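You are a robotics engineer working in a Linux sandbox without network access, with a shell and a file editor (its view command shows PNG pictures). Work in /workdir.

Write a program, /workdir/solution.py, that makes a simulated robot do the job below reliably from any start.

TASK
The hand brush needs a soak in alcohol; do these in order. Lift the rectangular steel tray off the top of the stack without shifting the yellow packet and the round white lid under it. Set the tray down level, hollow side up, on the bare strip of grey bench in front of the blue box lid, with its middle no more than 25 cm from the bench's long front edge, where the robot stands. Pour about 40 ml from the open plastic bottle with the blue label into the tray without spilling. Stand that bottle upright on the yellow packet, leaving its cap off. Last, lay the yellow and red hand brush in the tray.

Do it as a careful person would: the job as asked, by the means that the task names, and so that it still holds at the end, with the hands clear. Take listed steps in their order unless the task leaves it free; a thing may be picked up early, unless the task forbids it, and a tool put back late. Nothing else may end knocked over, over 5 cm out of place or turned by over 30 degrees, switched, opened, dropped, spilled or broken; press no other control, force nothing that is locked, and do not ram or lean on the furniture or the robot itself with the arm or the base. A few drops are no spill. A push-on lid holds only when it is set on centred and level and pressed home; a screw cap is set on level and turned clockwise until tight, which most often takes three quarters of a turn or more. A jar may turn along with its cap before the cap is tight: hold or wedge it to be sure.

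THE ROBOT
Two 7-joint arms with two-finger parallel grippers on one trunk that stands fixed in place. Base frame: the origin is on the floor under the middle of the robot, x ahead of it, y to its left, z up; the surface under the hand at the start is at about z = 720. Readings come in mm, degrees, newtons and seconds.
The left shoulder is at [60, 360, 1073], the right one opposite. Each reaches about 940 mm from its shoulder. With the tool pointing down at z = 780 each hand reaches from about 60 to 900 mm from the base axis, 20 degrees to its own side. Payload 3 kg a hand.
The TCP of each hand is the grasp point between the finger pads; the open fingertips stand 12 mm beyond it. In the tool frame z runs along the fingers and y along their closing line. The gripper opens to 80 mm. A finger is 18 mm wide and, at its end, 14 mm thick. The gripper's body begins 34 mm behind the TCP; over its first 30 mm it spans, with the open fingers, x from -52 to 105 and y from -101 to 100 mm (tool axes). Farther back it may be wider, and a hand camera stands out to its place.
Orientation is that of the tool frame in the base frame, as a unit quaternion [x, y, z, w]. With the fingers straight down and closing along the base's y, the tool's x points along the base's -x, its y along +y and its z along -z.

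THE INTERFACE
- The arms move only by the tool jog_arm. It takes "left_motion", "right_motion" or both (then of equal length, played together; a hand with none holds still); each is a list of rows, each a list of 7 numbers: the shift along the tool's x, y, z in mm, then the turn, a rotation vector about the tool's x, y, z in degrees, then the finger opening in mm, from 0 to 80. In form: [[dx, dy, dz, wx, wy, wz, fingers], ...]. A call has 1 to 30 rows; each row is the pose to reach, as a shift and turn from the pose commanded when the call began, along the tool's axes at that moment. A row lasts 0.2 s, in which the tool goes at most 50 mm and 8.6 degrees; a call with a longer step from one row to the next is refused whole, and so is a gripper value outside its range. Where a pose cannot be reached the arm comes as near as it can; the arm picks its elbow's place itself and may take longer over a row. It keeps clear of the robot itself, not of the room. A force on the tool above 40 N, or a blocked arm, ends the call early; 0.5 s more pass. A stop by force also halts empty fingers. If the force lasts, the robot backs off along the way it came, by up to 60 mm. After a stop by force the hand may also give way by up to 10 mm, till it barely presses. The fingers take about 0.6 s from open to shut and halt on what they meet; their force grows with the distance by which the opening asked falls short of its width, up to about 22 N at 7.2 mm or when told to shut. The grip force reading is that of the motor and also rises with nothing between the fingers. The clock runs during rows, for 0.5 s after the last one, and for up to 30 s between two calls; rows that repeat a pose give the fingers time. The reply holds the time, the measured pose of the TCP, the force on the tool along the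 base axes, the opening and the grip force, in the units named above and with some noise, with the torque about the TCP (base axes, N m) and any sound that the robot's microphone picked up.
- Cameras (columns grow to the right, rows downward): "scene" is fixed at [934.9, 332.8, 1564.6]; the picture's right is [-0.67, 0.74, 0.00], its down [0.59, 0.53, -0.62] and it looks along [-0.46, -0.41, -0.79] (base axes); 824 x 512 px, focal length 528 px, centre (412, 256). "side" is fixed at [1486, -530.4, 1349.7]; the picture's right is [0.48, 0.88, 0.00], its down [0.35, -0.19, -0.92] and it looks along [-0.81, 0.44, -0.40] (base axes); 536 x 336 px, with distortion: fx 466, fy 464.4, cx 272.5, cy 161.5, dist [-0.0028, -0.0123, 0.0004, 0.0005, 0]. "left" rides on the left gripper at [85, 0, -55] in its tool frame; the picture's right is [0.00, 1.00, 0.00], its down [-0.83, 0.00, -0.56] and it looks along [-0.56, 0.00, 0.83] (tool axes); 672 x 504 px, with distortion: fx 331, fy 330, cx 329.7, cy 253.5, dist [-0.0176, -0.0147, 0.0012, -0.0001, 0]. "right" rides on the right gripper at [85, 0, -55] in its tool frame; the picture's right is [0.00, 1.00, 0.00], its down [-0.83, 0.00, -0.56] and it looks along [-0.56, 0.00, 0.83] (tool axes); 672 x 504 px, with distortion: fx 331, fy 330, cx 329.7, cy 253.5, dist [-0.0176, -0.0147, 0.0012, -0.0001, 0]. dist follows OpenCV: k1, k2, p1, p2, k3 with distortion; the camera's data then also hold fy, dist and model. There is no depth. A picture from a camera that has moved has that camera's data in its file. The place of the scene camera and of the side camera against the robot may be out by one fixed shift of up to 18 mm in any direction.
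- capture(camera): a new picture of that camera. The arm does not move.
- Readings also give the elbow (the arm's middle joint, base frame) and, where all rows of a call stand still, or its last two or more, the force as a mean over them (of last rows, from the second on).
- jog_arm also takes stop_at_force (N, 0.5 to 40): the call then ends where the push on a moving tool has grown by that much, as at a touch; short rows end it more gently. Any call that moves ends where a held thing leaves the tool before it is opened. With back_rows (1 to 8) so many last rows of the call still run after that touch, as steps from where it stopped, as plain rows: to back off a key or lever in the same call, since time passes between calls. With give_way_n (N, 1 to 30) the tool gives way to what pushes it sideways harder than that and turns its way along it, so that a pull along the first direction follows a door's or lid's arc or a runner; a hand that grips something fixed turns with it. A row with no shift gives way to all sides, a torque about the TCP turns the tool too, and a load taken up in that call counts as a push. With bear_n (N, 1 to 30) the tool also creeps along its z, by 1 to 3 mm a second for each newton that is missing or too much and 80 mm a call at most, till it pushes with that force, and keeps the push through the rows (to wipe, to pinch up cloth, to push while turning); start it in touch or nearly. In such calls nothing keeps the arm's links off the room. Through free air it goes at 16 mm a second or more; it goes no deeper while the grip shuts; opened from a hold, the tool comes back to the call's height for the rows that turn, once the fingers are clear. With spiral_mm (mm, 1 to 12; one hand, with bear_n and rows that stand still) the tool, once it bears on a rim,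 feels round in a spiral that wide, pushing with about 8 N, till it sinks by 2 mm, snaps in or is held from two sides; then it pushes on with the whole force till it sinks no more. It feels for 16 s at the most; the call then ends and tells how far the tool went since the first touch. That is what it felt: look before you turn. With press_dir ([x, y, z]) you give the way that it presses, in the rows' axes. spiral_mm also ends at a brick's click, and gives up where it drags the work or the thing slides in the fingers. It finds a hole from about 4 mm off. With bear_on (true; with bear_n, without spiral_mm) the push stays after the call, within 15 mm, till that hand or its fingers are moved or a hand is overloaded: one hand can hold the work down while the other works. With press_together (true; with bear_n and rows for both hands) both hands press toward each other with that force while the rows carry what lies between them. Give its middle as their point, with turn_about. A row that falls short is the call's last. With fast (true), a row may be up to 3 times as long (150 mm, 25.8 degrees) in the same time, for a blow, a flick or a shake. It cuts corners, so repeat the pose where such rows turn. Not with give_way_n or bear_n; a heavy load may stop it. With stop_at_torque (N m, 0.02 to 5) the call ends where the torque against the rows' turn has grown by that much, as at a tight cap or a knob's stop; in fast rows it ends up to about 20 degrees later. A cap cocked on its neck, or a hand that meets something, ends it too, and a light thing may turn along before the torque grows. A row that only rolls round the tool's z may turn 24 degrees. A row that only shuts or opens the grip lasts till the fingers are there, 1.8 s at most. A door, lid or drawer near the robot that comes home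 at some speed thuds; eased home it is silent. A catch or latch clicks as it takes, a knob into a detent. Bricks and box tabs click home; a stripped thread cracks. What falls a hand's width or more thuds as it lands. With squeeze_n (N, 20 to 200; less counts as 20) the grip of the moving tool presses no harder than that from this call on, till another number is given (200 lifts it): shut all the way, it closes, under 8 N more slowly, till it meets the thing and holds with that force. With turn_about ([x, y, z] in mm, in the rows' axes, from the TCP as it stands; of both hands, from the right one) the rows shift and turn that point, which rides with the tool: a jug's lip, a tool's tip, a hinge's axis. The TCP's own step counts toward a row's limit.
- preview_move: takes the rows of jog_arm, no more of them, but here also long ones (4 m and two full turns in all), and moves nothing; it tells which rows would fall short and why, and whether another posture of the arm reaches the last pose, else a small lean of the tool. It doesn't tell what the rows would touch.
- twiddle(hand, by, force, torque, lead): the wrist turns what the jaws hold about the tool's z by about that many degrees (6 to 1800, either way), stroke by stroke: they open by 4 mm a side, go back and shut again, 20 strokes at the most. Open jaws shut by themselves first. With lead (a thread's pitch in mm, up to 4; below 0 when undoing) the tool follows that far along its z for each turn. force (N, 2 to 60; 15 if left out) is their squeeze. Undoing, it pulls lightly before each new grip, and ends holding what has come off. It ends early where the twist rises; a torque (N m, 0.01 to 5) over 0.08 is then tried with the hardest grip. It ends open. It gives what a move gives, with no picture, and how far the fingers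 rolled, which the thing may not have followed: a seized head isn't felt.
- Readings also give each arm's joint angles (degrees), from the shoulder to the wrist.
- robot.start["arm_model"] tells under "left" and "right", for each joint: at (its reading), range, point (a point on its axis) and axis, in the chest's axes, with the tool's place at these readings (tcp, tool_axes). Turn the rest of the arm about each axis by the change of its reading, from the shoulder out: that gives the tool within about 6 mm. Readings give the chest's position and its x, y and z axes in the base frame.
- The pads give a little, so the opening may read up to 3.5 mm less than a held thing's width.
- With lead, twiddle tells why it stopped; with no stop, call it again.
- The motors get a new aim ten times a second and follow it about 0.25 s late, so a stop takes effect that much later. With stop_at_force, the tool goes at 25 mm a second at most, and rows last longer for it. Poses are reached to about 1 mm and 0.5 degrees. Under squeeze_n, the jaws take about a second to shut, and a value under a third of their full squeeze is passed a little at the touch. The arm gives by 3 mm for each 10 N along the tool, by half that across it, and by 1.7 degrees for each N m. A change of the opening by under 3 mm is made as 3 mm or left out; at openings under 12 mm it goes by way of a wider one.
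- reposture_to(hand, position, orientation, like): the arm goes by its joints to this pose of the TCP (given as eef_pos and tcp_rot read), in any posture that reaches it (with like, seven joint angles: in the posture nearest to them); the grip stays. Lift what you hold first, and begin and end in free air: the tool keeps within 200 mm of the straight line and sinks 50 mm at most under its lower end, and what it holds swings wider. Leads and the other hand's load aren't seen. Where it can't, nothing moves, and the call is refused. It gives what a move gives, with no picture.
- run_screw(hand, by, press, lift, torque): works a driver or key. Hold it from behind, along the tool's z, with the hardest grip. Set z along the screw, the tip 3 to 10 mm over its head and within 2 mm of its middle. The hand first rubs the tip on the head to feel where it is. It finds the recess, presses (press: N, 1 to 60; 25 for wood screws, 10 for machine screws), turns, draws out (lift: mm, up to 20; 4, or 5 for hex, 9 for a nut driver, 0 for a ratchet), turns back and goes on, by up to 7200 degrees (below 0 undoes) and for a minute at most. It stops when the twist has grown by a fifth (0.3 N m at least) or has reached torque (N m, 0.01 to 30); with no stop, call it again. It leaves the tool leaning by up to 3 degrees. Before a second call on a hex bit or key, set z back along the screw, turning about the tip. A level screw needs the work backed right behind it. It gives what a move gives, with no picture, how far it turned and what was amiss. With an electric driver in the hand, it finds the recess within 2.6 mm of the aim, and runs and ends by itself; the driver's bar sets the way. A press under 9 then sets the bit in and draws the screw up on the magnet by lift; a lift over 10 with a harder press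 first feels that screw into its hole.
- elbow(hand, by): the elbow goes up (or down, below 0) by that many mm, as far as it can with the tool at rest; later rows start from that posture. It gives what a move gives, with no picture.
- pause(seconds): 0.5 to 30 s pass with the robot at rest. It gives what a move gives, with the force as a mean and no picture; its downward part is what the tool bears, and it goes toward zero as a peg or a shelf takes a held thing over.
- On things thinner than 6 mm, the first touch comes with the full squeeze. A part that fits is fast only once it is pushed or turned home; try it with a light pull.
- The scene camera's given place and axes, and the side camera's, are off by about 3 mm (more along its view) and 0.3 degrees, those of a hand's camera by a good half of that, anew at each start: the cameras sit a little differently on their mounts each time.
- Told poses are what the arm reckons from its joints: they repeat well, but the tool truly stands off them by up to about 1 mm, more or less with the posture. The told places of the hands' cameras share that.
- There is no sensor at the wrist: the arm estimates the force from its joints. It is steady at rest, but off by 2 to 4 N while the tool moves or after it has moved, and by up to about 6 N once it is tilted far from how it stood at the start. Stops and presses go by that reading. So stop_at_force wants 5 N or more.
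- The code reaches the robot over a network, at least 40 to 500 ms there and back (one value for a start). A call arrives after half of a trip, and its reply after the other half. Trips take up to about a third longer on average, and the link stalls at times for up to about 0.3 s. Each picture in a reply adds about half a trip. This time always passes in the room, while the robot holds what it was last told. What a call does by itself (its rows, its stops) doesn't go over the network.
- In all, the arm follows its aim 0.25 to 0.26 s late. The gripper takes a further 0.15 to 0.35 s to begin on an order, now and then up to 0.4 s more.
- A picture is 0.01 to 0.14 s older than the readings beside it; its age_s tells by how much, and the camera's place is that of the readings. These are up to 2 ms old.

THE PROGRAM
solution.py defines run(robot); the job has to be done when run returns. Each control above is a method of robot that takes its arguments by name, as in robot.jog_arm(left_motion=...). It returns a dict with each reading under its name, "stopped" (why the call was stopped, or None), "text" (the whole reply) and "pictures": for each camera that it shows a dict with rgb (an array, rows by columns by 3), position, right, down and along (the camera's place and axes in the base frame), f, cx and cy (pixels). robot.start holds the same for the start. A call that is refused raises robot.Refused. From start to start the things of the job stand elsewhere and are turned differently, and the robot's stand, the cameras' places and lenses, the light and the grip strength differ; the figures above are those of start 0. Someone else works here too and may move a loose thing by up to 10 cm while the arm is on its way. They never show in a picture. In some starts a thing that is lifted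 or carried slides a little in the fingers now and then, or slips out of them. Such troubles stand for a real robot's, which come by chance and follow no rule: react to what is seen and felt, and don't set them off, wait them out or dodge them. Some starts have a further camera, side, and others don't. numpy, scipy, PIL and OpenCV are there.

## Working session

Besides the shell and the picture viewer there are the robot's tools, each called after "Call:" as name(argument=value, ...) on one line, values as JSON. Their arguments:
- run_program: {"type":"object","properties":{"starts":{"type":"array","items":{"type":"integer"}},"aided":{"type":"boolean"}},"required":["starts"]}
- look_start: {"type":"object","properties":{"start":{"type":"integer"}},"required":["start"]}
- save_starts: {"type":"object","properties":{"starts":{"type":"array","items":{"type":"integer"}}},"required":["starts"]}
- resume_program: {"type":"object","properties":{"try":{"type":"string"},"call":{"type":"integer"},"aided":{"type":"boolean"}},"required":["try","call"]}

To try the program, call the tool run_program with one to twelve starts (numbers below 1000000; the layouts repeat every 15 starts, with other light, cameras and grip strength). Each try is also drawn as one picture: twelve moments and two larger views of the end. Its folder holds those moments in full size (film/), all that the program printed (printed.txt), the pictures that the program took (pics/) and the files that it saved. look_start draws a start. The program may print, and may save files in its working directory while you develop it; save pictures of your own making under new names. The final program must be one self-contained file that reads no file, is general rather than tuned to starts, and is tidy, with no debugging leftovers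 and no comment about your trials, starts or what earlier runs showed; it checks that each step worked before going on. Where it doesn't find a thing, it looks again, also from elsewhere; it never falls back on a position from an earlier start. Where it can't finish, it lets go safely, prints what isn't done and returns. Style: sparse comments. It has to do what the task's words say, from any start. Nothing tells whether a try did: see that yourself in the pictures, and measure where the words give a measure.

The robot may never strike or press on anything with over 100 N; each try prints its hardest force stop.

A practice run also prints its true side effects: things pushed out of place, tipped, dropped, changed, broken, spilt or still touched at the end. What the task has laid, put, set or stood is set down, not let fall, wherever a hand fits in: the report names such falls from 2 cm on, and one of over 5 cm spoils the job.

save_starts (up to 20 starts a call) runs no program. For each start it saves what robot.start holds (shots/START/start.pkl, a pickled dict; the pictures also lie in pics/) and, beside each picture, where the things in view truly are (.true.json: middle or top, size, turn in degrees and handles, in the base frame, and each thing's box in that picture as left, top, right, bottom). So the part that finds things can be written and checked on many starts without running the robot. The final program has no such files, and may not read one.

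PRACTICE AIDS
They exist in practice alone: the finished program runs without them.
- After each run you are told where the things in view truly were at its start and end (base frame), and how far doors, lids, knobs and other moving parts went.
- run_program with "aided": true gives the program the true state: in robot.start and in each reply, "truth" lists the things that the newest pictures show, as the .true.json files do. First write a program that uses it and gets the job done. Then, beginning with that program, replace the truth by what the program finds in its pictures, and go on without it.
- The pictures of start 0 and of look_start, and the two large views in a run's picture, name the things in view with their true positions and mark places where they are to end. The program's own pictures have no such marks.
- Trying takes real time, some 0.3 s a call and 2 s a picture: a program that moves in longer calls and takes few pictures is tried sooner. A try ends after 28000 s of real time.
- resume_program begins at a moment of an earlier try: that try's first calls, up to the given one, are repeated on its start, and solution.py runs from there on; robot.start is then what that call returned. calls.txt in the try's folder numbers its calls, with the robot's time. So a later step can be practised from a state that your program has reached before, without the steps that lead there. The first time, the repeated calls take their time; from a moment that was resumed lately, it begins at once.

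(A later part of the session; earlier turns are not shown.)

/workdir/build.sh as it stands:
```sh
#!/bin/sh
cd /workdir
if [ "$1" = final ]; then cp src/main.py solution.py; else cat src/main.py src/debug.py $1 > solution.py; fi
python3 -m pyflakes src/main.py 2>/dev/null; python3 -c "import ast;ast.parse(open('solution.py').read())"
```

```bash
cd /workdir; sed -n 420,800p src/main.py
```

```text
        middle, half = (self.low + self.high) / 2, (self.high - self.low) / 2
        for k in range(60):
            tcp, frame, points, axes = self.forward(q)
            error = np.r_[(p - tcp) / 300, Rot.from_matrix(R @ frame.T).as_rotvec()]
            J = np.vstack([np.cross(axes, tcp - points).T / 300, axes.T])
            inverse = J.T @ np.linalg.inv(J @ J.T + 1e-3 * np.eye(6))
            dq = inverse @ error
            if k < 50:
                dq += (np.eye(7) - inverse @ J) @ (0.2 * np.radians(rest - q) - 0.3 * ((q - middle) / half) ** 9)
            q = np.clip(q + np.degrees(dq) * 0.3 / max(0.3, np.abs(dq).max()), self.low, self.high)
        return q, np.abs(error).max() < 5e-3


class Arm:
    def __init__(self, robot, name, rest):
        self.robot, self.name, self.rest = robot, name, np.array(rest, float)
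        self.chain = Chain(robot.start, name)
        self.opening = 80
        self.held_width = 0
        self.camera_error = np.zeros(3)
        self.read(robot.start)

    def read(self, reply):
        self.p = np.array(reply[self.name + '_eef_pos'], float)
        self.R = Rot.from_quat(reply[self.name + '_tcp_rot']).as_matrix()
        self.width = reply[self.name + '_gripper_width']
        self.stopped = reply['stopped']
        narrower = self.held_width - self.width > max(1.3, 0.2 * self.held_width)
        if self.held_width and (narrower or 'left the tool' in str(self.stopped)):
            self.held_width = 0
            raise Dropped(f'a thing slipped out of the {self.name} hand')

    def look(self):
        view = View(self.robot.capture(camera=self.name)['pictures'][self.name])
        view.pos += self.camera_error @ view.axes
        view.tool = self.p, self.R
        return view

    def calibrate(self, views):
        """Corrects the camera's place by where the open finger pads show in its pictures."""
        def pads(error, view, guess):
            return placed(OPEN_PADS, view.tool[0] - error @ view.axes, view.tool[1])

        error, fit = snap(views, pads, [0, 0, 0], [2.5] * 3, faint=10)
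        if fit > 0.3:
            self.camera_error += error
            for view in views:
                view.pos += error @ view.axes

    def reaches(self, p, R):
        return self.chain.solve(p, R, self.rest)[1]

    def pause(self, seconds):
        self.read(self.robot.pause(seconds=seconds))

    def follow(self, poses, step=35, turn=7, slack=10, **guard):
        """Goes through the poses; with a guard, tells whether a touch ended the way."""
        path = [(self.p, self.R)]
        for p, R in poses:
            p0, R0 = path[-1]
            d, w = p - p0, Rot.from_matrix(R0.T @ R).as_rotvec(degrees=True)
            n = math.ceil(max(np.linalg.norm(d) / step, np.linalg.norm(w) / turn, 1))
            path += [(p0 + d * k / n, R0 @ Rot.from_rotvec(w * k / n, degrees=True).as_matrix()) for k in range(1, n + 1)]
        for i in range(1, len(path), 30):
            p0, R0 = path[i - 1]
            rows = [[*(R0.T @ (p - p0)).tolist(), *Rot.from_matrix(R0.T @ R).as_rotvec(degrees=True).tolist(), self.opening]
                    for p, R in path[i:i + 30]]
            self.read(self.robot.jog_arm(**{self.name + '_motion': rows}, **guard))
            if self.stopped:
                break
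        if not guard and np.linalg.norm(self.p - path[-1][0]) > slack:
            raise Failed(f'the {self.name} arm fell short: {self.stopped or "out of reach"}')
        return bool(self.stopped)

    def move(self, p, R=None, **how):
        return self.follow([(np.asarray(p, float), self.R if R is None else R)], **how)

    def travel(self, p, R):
        """Goes through free air by the joints, into an easy posture."""
        q, _ = self.chain.solve(p, R, self.rest)
        self.read(self.robot.reposture_to(hand=self.name, position=np.asarray(p, float).tolist(),
                                          orientation=Rot.from_matrix(R).as_quat().tolist(), like=q.tolist()))

    def go(self, p, R):
        """Goes straight through free air, or by the joints where that falls short."""
        try:
            self.move(p, R)
        except Failed:
            self.travel(p, R)

    def lower(self, p, R):
        """Lowers the held thing until it bears, which is expected with the hand at p."""
        for _ in range(2):
            touched = self.move(p - 9 * UP, R, step=1.5, stop_at_force=5)
            if self.p[2] < p[2] + 4:
                break
        return touched

    def set_fingers(self, opening):
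        self.opening, self.held_width = opening, 0
        self.follow([(self.p, self.R)] * 3, slack=math.inf)

    def grasp(self, least, most):
        before = self.opening
        self.set_fingers(0)
        if least < self.width < most:
            self.held_width = self.width
        else:
            self.set_fingers(before)
        return self.held_width > 0

    def shed(self, opening, lowest):
        """Opens the fingers; what still hangs in them is first lowered until it bears."""
        self.held_width = 0
        self.pause(1)
        if self.width > 1:
            self.move(at_height(self.p, min(lowest, self.p[2])), step=3, stop_at_force=5)
        self.set_fingers(opening)

    def withdraw(self, z):
        self.move(self.p - 40 * self.R[:, 2], step=10, slack=25)
        self.move(at_height(self.p + [25, 0, 0], max(z, self.p[2])), slack=40)
        self.opening = 80


class HeldBottle:
    """The bottle's pose in the hand, followed by the hand's camera since it may slide."""

    def __init__(self, arm, foot, heading):
        self.arm = arm
        self.mouth = arm.R.T @ (foot + 150 * UP - arm.p)
        self.axes = arm.R.T @ rot(UP, heading)
        self.slide = np.zeros(5)
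        self.slid = self.lost = False
        view = arm.look()
        self.eye, self.eye_axes = arm.R.T @ (view.pos - arm.p), view.axes @ arm.R

    def in_hand(self, slide):
        axes = Rot.from_rotvec([0, *slide[3:]], degrees=True).as_matrix() @ self.axes
        return self.mouth + slide[:3] - 150 * axes[:, 2], axes

    def pose(self, slide=None):
        foot, axes = self.in_hand(self.slide if slide is None else slide)
        return self.arm.p + self.arm.R @ foot, self.arm.R @ axes

    def hand_for(self, foot, axes):
        foot_in_hand, axes_in_hand = self.in_hand(self.slide)
        R = axes @ axes_in_hand.T
        return foot - R @ foot_in_hand, R

    def outline(self, slide, view, guess):
        foot, axes = self.pose(guess)
        return placed(bottle_outline(axes.T @ (view.pos - foot), 75), *self.pose(slide))

    def check(self):
        down = np.r_[-self.in_hand(self.slide)[1][:, 2], 0, 0]
        for sunk, spread in ((0, 1), (0, 2), (12, 2), (24, 2), (36, 2), (0, 3)):
            view = self.arm.look()
            view.pos, view.axes = self.arm.p + self.arm.R @ self.eye, self.eye_axes @ self.arm.R.T
            slide, fit = snap([view], self.outline, self.slide + sunk * down, spread * np.array([3, 1, 3, 4, 1]), 4 + spread)
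            self.lost = fit < 0.24
            if not self.lost:
                self.slid = np.linalg.norm(slide[:3] - self.slide[:3]) > 0.6
                # The angle shows best while the bottle is upright.
                if self.slid:
                    self.slide = slide
                elif tilt_of(self.pose()[1]) < 10:
                    self.slide = (self.slide + slide) / 2
                return view
        raise Retake('the bottle cannot be made out in the hand')

    def loose(self):
        """Whether it is out of sight, has swung far, or has sunk till the pads reach its shoulder."""
        foot, axes = self.in_hand(self.slide)
        return self.lost or abs(self.slide[3]) > 11 or -foot @ axes[:, 2] > 96

    def level_signs(self):
        view = self.check()
        foot, axes = self.pose()
        return level_signs(view, foot, axes[:, 2])


# ---------------------------------------------------------------- the job

LEFT_LOOKOUTS = [([400, 60, 1040], downward(0, -12)), ([420, 20, 1000], downward(-90, 12)),
                 ([500, -40, 1070], downward(-45)), ([480, 200, 1070], downward(-10, 5))]
RIGHT_LOOKOUTS = [looking(np.array(eye), target) for eye, target in (
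    ([400, -620, 1100], [400, -260, 740]), ([520, -480, 1080], [390, -200, 740]),
    ([330, -700, 1120], [480, -400, 740]), ([420, -430, 1130], [460, -60, 740]))]
LEFT_PARK = [480, 490, 1020], downward(-90)
RIGHT_PARK = [420, -380, 1000], sideways(100, 15)
BOTTLE_AREA = [450, -230, BENCH], [260, 420]
POUR_HEADING = 128
STAND_HEADING = 110
CARRY_HEIGHT = PACKET_TOP + 14


class Job:
    def __init__(self, robot):
        self.robot = robot
        self.left = Arm(robot, 'left', [15, 10, 10, 140, 0, 40, 0])
        self.right = Arm(robot, 'right', [-15, 25, 0, 130, 50, 90, 10])
        self.stack = self.goal = self.along = self.edge = self.across = None
        self.tray = self.tray_axes = self.foot = self.bottle = self.first_level = None
        self.signs = []

    def ground(self, p):
        return at_height(p, PACKET_TOP if apart(p, self.stack) < 55 else BENCH)

    def survey(self):
        """Finds the stack, the bottle, the bench's edge and the blue lid, and picks the tray's place."""
        above, views, tray = [], [], None
        for k, (left, right) in enumerate(zip(LEFT_LOOKOUTS, RIGHT_LOOKOUTS)):
            self.right.travel(*right)
            self.left.travel(*left)
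            above.append(self.left.look())
            views += [above[-1], self.right.look()]
            if k == 0:
                continue
            if k == 1:
                self.left.calibrate(views[::2])
                self.right.calibrate(views[1::2])
            tray = find_tray(above[-2:], [430, 20], 230, [PACKET_TOP + RIM_HEIGHT]) or tray
            edge = tray and find_front_edge(views, tray[0])
            if self.foot is None:
                self.foot = find_bottle(views[-4:], *BOTTLE_AREA)
            blue = [p for view in views for p in view.patches(['blue'], np.array([700, 100, BENCH]), 500, 5)[:1]]
            lid = max(blue, key=len, default=[])
            if edge and self.foot is not None and len(lid) > 800:
                self.stack = self.tray = tray[0]
                self.edge, self.across = edge
                self.along = np.cross(UP, self.across)
                first, last = np.percentile((lid - self.edge) @ self.along, [1, 99])
                sideways_mm = np.clip((self.stack - self.edge) @ self.along + 215, first + 70, last - 70)
                self.goal = self.edge + 165 * self.across + sideways_mm * self.along + RIM_HEIGHT * UP
                return
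        raise Failed('the tray, the bottle, the bench edge and the blue lid were not all found')

    def locate_bottle(self):
        near = [looking(self.foot + offset, self.foot + 50 * UP)
                for offset in ([0, -320, 390], [130, -270, 370], [-90, -290, 400])]
        views = []
        for lookouts, area in ((near, (self.foot, [150, 150])), (RIGHT_LOOKOUTS, BOTTLE_AREA)):
            for pose in lookouts:
                if self.right.reaches(*pose):
                    self.right.travel(*pose)
                    views.append(self.right.look())
                    foot = find_bottle(views[-3:], *area) if len(views) > 1 else None
                    if foot is not None:
                        self.foot = foot
                        return
        raise Failed('no standing bottle was found')

    def locate_tray(self):
        heights = np.linspace(BENCH, PACKET_TOP, 3) + RIM_HEIGHT
        for offset, z, heading, reach in (([0, 0], 940, -90, 130), ([50, 30], 1000, -40, 180),
                                          ([30, 90], 1060, -90, 240), ([60, -60], 1060, 0, 240)):
            self.left.go(at_height(np.maximum(self.tray[:2] + offset, [370, -180]), z), downward(heading))
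            view = self.left.look()
            found = find_tray([view], self.tray, reach, heights, least=0.47)
            if found:
                self.tray, self.tray_axes = found
                return view
        raise Failed('the tray was not found')

    def tray_grasp(self):
        """A pinch on the tray's wall that keeps clear of bottle and stack, and the hand's pose to set it down."""
        bottle = np.vstack([arc(27, z, np.arange(0, 360, 20))[:, :3] for z in range(10, 151, 20)]) + self.foot
        stack = np.vstack([arc(r, z, np.arange(0, 360, 10))[:, :3] for r, z in ((78, 12), (65, 42), (35, 42))])
        stack += at_height(self.stack, BENCH)
        turn = wrapped(bearing(self.along) - bearing(self.tray_axes[:, 0]), 180)
        shift = rot(UP, bearing(self.tray_axes[:, 0]) + turn) @ self.tray_axes.T
        options = []
        for wall in (0, 90, 180, 270):
            out, half = flat(wall), 63.5 if wall % 180 == 0 else 43.5
            for heading in (wall - 90, wall + 90):
                p = self.tray + self.tray_axes @ (half * out + 2 * UP)
                R = self.tray_axes @ rot(np.cross(UP, out), 8) @ downward(heading)
                there = self.goal + shift @ (p - self.tray), shift @ R
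                gap = min(hand_gap(p, R, 26, bottle) - 15, 4 * hand_gap(p, R, 26, stack), 15)
                wrist = max(abs(wrapped(bearing(-M[:, 0]) + 60)) for M in (R, there[1]))
                cost = 0.04 * wrist + 0.2 * half - (self.tray_axes @ out)[0] - gap
                options.append((cost, (p, R), there))
        for _, here, there in sorted(options, key=lambda option: option[0]):
            if self.left.reaches(*here) and self.left.reaches(*there):
                return here, there
        raise Failed('the tray is out of reach')

    def carry_tray(self):
        arm = self.left
        (p, R), (goal, goal_R) = self.tray_grasp()
        arm.opening = 26
        arm.go(at_height(p, arm.p[2]), R)
        arm.move(p - 45 * R[:, 2], R)
        angles = Rot.from_matrix(self.tray_axes).as_euler('ZYX', degrees=True)
        seen, fit = snap([arm.look()], posed_rim, [*self.tray, *angles], [2, 2, 2, 1, 1, 1], faint=10)
        if fit < 0.35 or apart(seen, self.tray) > 5:
            return False
        arm.move(p, R, step=10)
        if not arm.grasp(0.9, 6):
            return False
        z = PACKET_TOP + RIM_HEIGHT + 30
        held = arm.R.T @ (self.tray - arm.p)
        try:
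            arm.move(at_height(p, z), R, step=6)
            arm.move(at_height(goal, z), goal_R, step=20, turn=4)
            arm.move(goal + 16 * UP, goal_R, step=10)
            arm.lower(goal, goal_R)
            return True
        except Dropped:
            return False
        finally:
            self.tray = arm.p + arm.R @ held

    def place_tray(self):
        set_down = False
        for _ in range(10):
            view = self.locate_tray()
            level = abs(self.tray[2] - self.goal[2]) < 7 and tilt_of(self.tray_axes) < 5
            if set_down and level and apart(self.tray, self.goal) < 30:
                packet = find_packet(view, self.stack)
                self.stack = self.stack if packet is None else packet
                self.watch_from([0, 0, 0])
                return
            if self.tray[2] > PACKET_TOP + 10 and tilt_of(self.tray_axes) < 5 and apart(self.tray, self.stack) > 40:
                self.stack = self.tray
            if snap([self.right.look()], standing_bottle, self.foot, [3, 3, 1])[1] < 0.2:
                self.locate_bottle()
                self.right.travel(*RIGHT_LOOKOUTS[0])
            set_down = self.carry_tray()
            self.left.set_fingers(24)
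            self.left.withdraw(900)
        raise Failed('the tray did not come to lie level at its place')

    def tray_astray(self):
        return apart(self.tray, self.goal) > 60

    def approach_bottle(self, heading):
        """Closes in on the bottle, looking on the way; tells whether it ended between the fingers."""
        arm, R, views, way = self.right, sideways(heading, 15), [], []
        for back, z, step in ((153, 218, 35), (153, 118, 35), (113, 113, 20), (63, 93, 20), (3, 88, 10)):
            way.append((self.ground(self.foot) + z * UP - back * flat(heading), R))
            arm.move(*way[-1], step=step)
            views.append(arm.look())
            seen, fit = snap(views[-1:], standing_bottle, self.foot, [3, 3, 1])
            if fit < 0.21 or apart(seen, self.foot) > 12:
                break
            if len(views) > 1:
                self.foot = snap(views, standing_bottle, self.foot, [3, 3, 1])[0]
        else:
            if arm.grasp(47, 58):
                self.signs = [level_signs(view, self.foot) for view in views]
                return True
        arm.follow(way[::-1], step=20)
        return False

    def bottle_heading(self):
        depth = (self.foot - self.edge) @ self.across
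        return bearing(self.across) + np.interp(depth, [10, 160, 240, 330], [112, 90, 72, 45])

    def take_bottle(self):
        for _ in range(5):
            heading = self.bottle_heading()
            if self.approach_bottle(heading):
                self.bottle = HeldBottle(self.right, self.foot, heading)
                self.bottle.check()
                self.right.move(self.right.p + 15 * UP, step=5)
                self.right.move(*self.bottle.hand_for(at_height(self.foot, CARRY_HEIGHT), rot(UP, heading)), step=12)
                self.bottle.check()
                return
            self.locate_bottle()
        raise Failed('the bottle could not be gripped')

    def shed_bottle(self):
        self.foot, self.bottle = self.ground(self.bottle.pose()[0]), None
        self.right.shed(80, self.foot[2] + 90)
        self.right.move(self.right.p + 130 * UP)

    def put_bottle_back(self):
        if tilt_of(self.bottle.pose()[1]) > 15:
            self.tip(0, 3.7)
```

```bash
cd /workdir; sed -n 800,1200p src/main.py
```

```text
            self.tip(0, 3.7)
        self.carry_bottle(at_height(self.foot, CARRY_HEIGHT), self.bottle_heading())
        try:
            self.set_bottle_down(self.ground(self.foot), self.bottle_heading())
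        except Retake:
            self.shed_bottle()

    def with_bottle(self, action):
        """Does the action with the bottle in hand, taking it anew if it slips or the tray has to be put right."""
        for _ in range(14):
            try:
                if self.bottle is None:
                    if self.tray_astray():
                        self.place_tray()
                    self.take_bottle()
                if not self.bottle.loose() and not self.tray_astray():
                    return action()
                self.put_bottle_back()
            except Retake:
                pass
            except Dropped:
                self.shed_bottle()
                self.locate_bottle()
        raise Failed('the bottle keeps slipping')

    def carry_bottle(self, foot, heading):
        """Carries the bottle upright, round the back of the stack rather than over it."""
        here, axes = self.bottle.pose()
        spots = [foot]
        if min(apart(here, self.stack), apart(foot, self.stack)) > 60:
            a, b = bearing(here - self.stack), bearing(foot - self.stack)
            turns = sorted((t for t in (-45, 0, 45) if min(a, b) + 10 < t < max(a, b) - 10), reverse=bool(a > b))
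            spots = [at_height(self.stack + 140 * flat(t), foot[2]) for t in turns] + spots
        headings = np.linspace(bearing(axes[:, 0]), heading, len(spots) + 1)[1:]
        self.right.follow([self.bottle.hand_for(p, rot(UP, h)) for p, h in zip(spots, headings)], step=20, turn=4)

    def watch_from(self, offset):
        p = at_height(self.tray, 945) + [15, 150, 0] + offset
        if np.linalg.norm(p - self.left.p) > 15:
            self.left.go(p, downward(-90))

    def spot_tray(self, view):
        found = find_tray([view], self.tray, 130, [BENCH + RIM_HEIGHT], least=0.33)
        if found:
            self.tray, self.tray_axes = found
        return bool(found)

    def watch_tray(self):
        """Looks for the tray on the bench with the left hand; tells how far it has moved."""
        before = self.tray
        for offset in ([0, 0, 0], [70, 0, 30], [-20, 30, 70]):
            self.watch_from(offset)
            if self.spot_tray(self.left.look()):
                return apart(before, self.tray)
        raise Failed('the tray is not where it was set down')

    def pouring(self, tilt):
        """The bottle's pose at this tilt: upright beside the tray, and from 50 degrees on with its lip over it."""
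        ahead = flat(POUR_HEADING)
        axes = rot(UP, POUR_HEADING) @ rot([0, 1, 0], tilt)
        floor = 24 if apart(self.tray - 155 * ahead, self.stack) > 110 else 50
        t, early = math.radians(tilt), max(0, 1 - tilt / 50)
        z = max(150 * math.cos(t) + 13 * math.sin(t) + floor, 42) + 32 * early
        lip = at_height(self.tray, BENCH + z) - (5 + 100 * early) * ahead
        return lip - axes @ [14, 0, 150], axes

    def tilt_now(self):
        axis = self.bottle.pose()[1][:, 2]
        return math.degrees(math.atan2(axis @ flat(POUR_HEADING), axis[2]))

    def tip(self, end, pace):
        start = self.tilt_now()
        tilts = np.linspace(start, end, math.ceil(abs(end - start) / pace) + 1)
        self.right.follow([self.bottle.hand_for(*self.pouring(t)) for t in (*tilts[1:], end)], step=20, turn=4.5)

    def drain(self, goal):
        """Tips the bottle to the goal tilt and lets it run out; gives up if it slides in the fingers."""
        for short, pace in ((36, 4), (20, 2), (8, 1.5), (3, 0.8), (0, 0.6)):
            self.tip(goal - short, pace)
            self.bottle.check()
            if self.bottle.slid or short == 36 and self.watch_tray() > 8:
                return False
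        self.right.pause(5)
        self.bottle.check()
        return not self.bottle.slid

    def settled_signs(self):
        """Holds the bottle upright and looks at its level."""
        self.bottle.check()
        self.right.move(*self.bottle.hand_for(*self.pouring(0)), step=10, turn=2)
        self.right.pause(2)
        return [self.bottle.level_signs() for _ in range(2)]

    def check_for_pouring(self):
        self.watch_tray()
        if self.bottle.loose() or self.tray_astray():
            raise Retake('the bottle or the tray has shifted')

    def dose(self):
        self.check_for_pouring()
        self.carry_bottle(self.pouring(0)[0], POUR_HEADING)
        for _ in range(4):
            self.signs += self.settled_signs()
            self.first_level = self.first_level or read_level(self.signs)
            if self.first_level:
                break
        else:
            raise Failed('the level in the bottle cannot be read')
        wanted = self.first_level - DOSE_ML / ML_PER_MM
        goal = tilt_leaving(wanted)
        for _ in range(8):
            self.check_for_pouring()
            drained = self.drain(goal)
            self.tip(0, 3.7)
            level = read_level(self.settled_signs(), wanted - 12, self.first_level + 3)
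            missing = (level - wanted) * ML_PER_MM if level else 0 if drained else DOSE_ML
            if missing < (6 if drained else 1):
                return level or wanted
            if drained:
                goal += min(1.0, 0.7 * (tilt_leaving(wanted) - tilt_leaving(level)))
        raise Failed('too little ran out of the bottle')

    def pour(self):
        level = self.with_bottle(self.dose)
        print(f'Poured about {(self.first_level - level) * ML_PER_MM:.0f} ml.')

    def set_bottle_down(self, spot, heading):
        """Stands the bottle on the spot and backs off; gives the pictures taken on the way."""
        arm, upright = self.right, rot(UP, heading)
        self.bottle.check()
        arm.move(*self.bottle.hand_for(spot + 9 * UP, upright), step=8, turn=2)
        self.bottle.check()
        arm.lower(*self.bottle.hand_for(spot, upright))
        arm.set_fingers(80)
        self.bottle, p, views = None, arm.p, []
        for back, up in ((60, 5), (110, 25), (150, 30)):
            arm.move(p - back * flat(heading) + up * UP, step=15)
            views.append(arm.look())
        return views

    def bring_to_packet(self):
        spot = at_height(self.stack, PACKET_TOP)
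        for offset in ([0, 0, 0], [0, 0, 0], [60, 0, 50], [-20, -30, 80], [0, -70, 110]):
            self.carry_bottle(at_height(spot, CARRY_HEIGHT), STAND_HEADING)
            self.watch_from(offset)
            packet = find_packet(self.left.look(), spot)
            if packet is not None and apart(packet, spot) < 12:
                break
            spot = spot if packet is None else packet
        else:
            raise Failed('the yellow packet was not found')
        return spot, self.set_bottle_down(spot, STAND_HEADING)

    def stand_bottle(self):
        spot, views = self.with_bottle(self.bring_to_packet)
        foot, fit = snap(views, standing_bottle, spot, [4, 4, 1])
        self.right.go(*RIGHT_PARK)
        if fit < 0.22 or apart(foot, spot) > 15:
            raise Failed('the bottle is not seen upright on the packet')

    def locate_brush(self, near):
        """The brush's grip and head direction, and the view that shows them."""
        arm = self.left
        for lookout in (None, ([560, 180, 1060], downward(-10, 5)), ([480, 300, 1070], downward(-60)),
                        ([640, 60, 1040], downward(-30))):
            if lookout:
                arm.travel(*lookout)
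                found = find_brush(arm.look(), np.array([650, 150, BENCH + BRUSH_TOP]), 450)
                near = found and found[0]
            if near is None:
                continue
            poses = [(at_height(near + [dx, -15, 0], 925), downward(-10)) for dx in (-35, 20, -90, -140)]
            for pose in [pose for pose in poses if pose[0][0] > 370 and arm.reaches(*pose)][:1]:
                arm.travel(*pose)
                view = arm.look()
                found = find_brush(view, at_height(near, BENCH + BRUSH_TOP), 220)
                if found:
                    return *found, view
        raise Failed('the brush was not found')

    def brush_grasp(self, grip, head):
        """The hand's pose across the brush's head, slanted no more than its reach demands."""
        bottom = max(grip[2] - BRUSH_TOP, BENCH)
        middle = at_height(grip + 32 * head, bottom + BRUSH_TOP - 2.5)
        # Where the tray's wall runs between the fingers, their tips stay above it.
        rim = np.abs((placed(RIM, self.tray, self.tray_axes)[:, :3] - middle) @ rot(UP, bearing(head)))
        floor = max(bottom, BENCH + RIM_HEIGHT + 2) if np.any((rim[:, 0] < 15) & (rim[:, 1] < 39)) else bottom
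        shoulder = self.left.chain.points[1]
        outward = unit(at_height(middle - shoulder, 0))
        side = np.sign(np.cross(head, -UP) @ outward)
        ways = sorted((1, -1), key=lambda s: abs(wrapped(bearing(s * head) + 50)))
        slants = [(0, 0)] * (apart(middle, shoulder) < 600) + [(12, 7), (13, 12), (15, 13), (17, 14), (20, 14)]
        for lean, swing in slants:
            for way in ways:
                R = rot(head, lean * side) @ downward(bearing(way * head), swing)
                tips = grid([-9, 9], [-35, 35], [12]) @ R[2]
                p = middle + R[:, 2] * (max(floor + 1 - tips.min(), bottom + 17) - middle[2]) / R[2, 2]
                if self.left.reaches(p + 3 * outward, R):
                    return p, R
        raise Failed('the brush is out of reach')

    def take_brush(self, grip, head, first):
        """Closes in on the brush and grips it; gives its grip's middle and its head's direction."""
        arm = self.left
        for back, opening in ((120, 80), (45, 42)):
            p, R = self.brush_grasp(grip, head)
            arm.opening = opening
            arm.move(p - back * R[:, 2], R, step=25)
            view = arm.look()
            found = find_brush(view, grip, 160)
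            if not found:
                return None
            rays = np.array([(point - v.pos) / (point - v.pos)[2] for point, v in ((grip, first), (found[0], view))])
            split = rays[0] - rays[1]
            rise = split @ (found[0] - grip) / (split @ split + 0.02)
            rise = np.clip(rise, BENCH - grip[2], 60) if abs(rise) > 9 else 0
            grip, before = found[0] + rise * rays[1], grip + rise * rays[0]
            if apart(grip, before) > 8 or found[1] @ head < 0.97:
                return None
            head = found[1]
        arm.move(*self.brush_grasp(grip, head), step=6, stop_at_force=12)
        return (grip, head) if arm.grasp(20, 40) else None

    def bristle_side(self):
        """For a brush that is held by its faces: along which sign of the tool's y the bristles point."""
        spots = grid(np.arange(-20, 20.0), np.arange(-11, 12.0), [0])
        view = self.left.look()
        back = sample(view.coloured(['red', 'yellow']), view.project(self.left.p + spots @ self.left.R.T))
        return -np.sign(back @ spots[:, 1])

    def brush_release(self, grip, head):
        """The hand's pose that lays the held brush lengthwise into the tray."""
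        arm = self.left
        lengthwise = self.tray_axes[:, 0] * np.sign(self.tray_axes[1, 0] * (arm.R[:, 0] @ head))
        turn = rot(UP, bearing(lengthwise) - bearing(head))
        held = arm.p - at_height(grip, max(grip[2] - BRUSH_TOP, BENCH))
        p, R = at_height(self.tray, BENCH + 3) - 54 * lengthwise + turn @ held, turn @ arm.R
        axis, lean = np.cross(UP, R[:, 1]), math.degrees(math.asin(R[2, 1]))
        if arm.width < 26:
            # It lay on its side; let go leaning, with the handle on the rim, it rolls onto its bristles.
            side = self.bristle_side()
            for roll in (31, 27, 23, 19):
                pose = p + 12 * UP - 8 * side * np.cross(axis, UP), rot(axis, lean + side * roll) @ R
                if arm.reaches(*pose):
                    return pose
        elif grip[2] < BENCH + 13:
            # It lay on its back, so the handle has to slope up over the rim.
            p, R = p + 11 * UP, rot(np.cross(UP, lengthwise), 10) @ R
        # The brush may settle flat against the leaning pads, so half of the lean is taken back.
        return p, rot(axis, lean / 2) @ R

    def carry_brush(self, grip, head):
        arm = self.left
        goal, R = self.brush_release(grip, head)
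        arm.move(arm.p + 20 * UP, step=6)
        arm.move(arm.p - 60 * arm.R[:, 2], step=15)
        short = (arm.p - goal) * min(1, 220 / (apart(arm.p, goal) + 1))
        arm.follow([(at_height(goal + short, arm.p[2]), R), (goal + 28 * UP, R), (goal + 14 * UP, R)], step=22)
        arm.lower(goal, R)

    def brush_in_tray(self):
        self.left.go(at_height(self.tray + [0, 30, 0], 930), downward(-90))
        view = self.left.look()
        if not self.spot_tray(view):
            self.watch_tray()
        found = find_brush(view, self.tray + 11 * UP, 160)
        if not found:
            return False
        grip, head = found
        middle, tip = (np.abs((grip + d * head - self.tray) @ self.tray_axes) for d in (30, 105))
        across = grip + np.arange(-20, 21)[:, None] * np.cross(UP, head)
        on_its_side = sample(view.coloured(['red']), view.project(across)).sum() < 18
        return not on_its_side and max(middle[0] / 45, middle[1] / 25, tip[0] / 62, tip[1] / 32) < 1

    def lay_brush(self):
        arm, near = self.left, None
        self.watch_tray()
        for _ in range(10):
            grip, head, view = self.locate_brush(near)
            held, near = self.take_brush(grip, head, view), grip
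            if held:
                try:
                    self.carry_brush(*held)
                    arm.set_fingers(44)
                except Dropped:
                    arm.shed(44, BENCH + 23)
                near = arm.p
            arm.withdraw(900)
            if apart(near, self.tray) < 80 and self.brush_in_tray():
                arm.go(*LEFT_PARK)
                return
        raise Failed('the brush did not come to lie flat in the tray')

    def let_go(self):
        """Sets down whatever is still held."""
        if self.right.held_width:
            self.put_bottle_back()
        if self.left.held_width:
            self.left.shed(self.left.width + 18, BENCH + 14)
            self.left.withdraw(900)


def run(robot):
    job = Job(robot)
    steps = [('find the things', job.survey),
             ('move the tray from the stack to the bench', job.place_tray),
             ('pour the alcohol', job.pour),
             ('stand the bottle on the packet', job.stand_bottle),
             ('lay the brush in the tray', job.lay_brush)]
    for k, (_, step) in enumerate(steps):
        try:
            step()
        except (Failed, robot.Refused) as reason:
            print(f'Stopped: {reason}. Not done: {"; ".join(name for name, _ in steps[k:])}.')
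            try:
                job.let_go()
            except (Failed, robot.Refused) as trouble:
                print(f'Could not set everything down: {trouble}.')
            return
    print('All steps are done.')
```

```bash
cd /workdir; ./build.sh final; cmp solution.py src/main_v9.py && echo final; grep -n "truth\|open(\|imwrite\|pickle" solution.py; wc -l solution.py
```

```text
final
1119 solution.py
```

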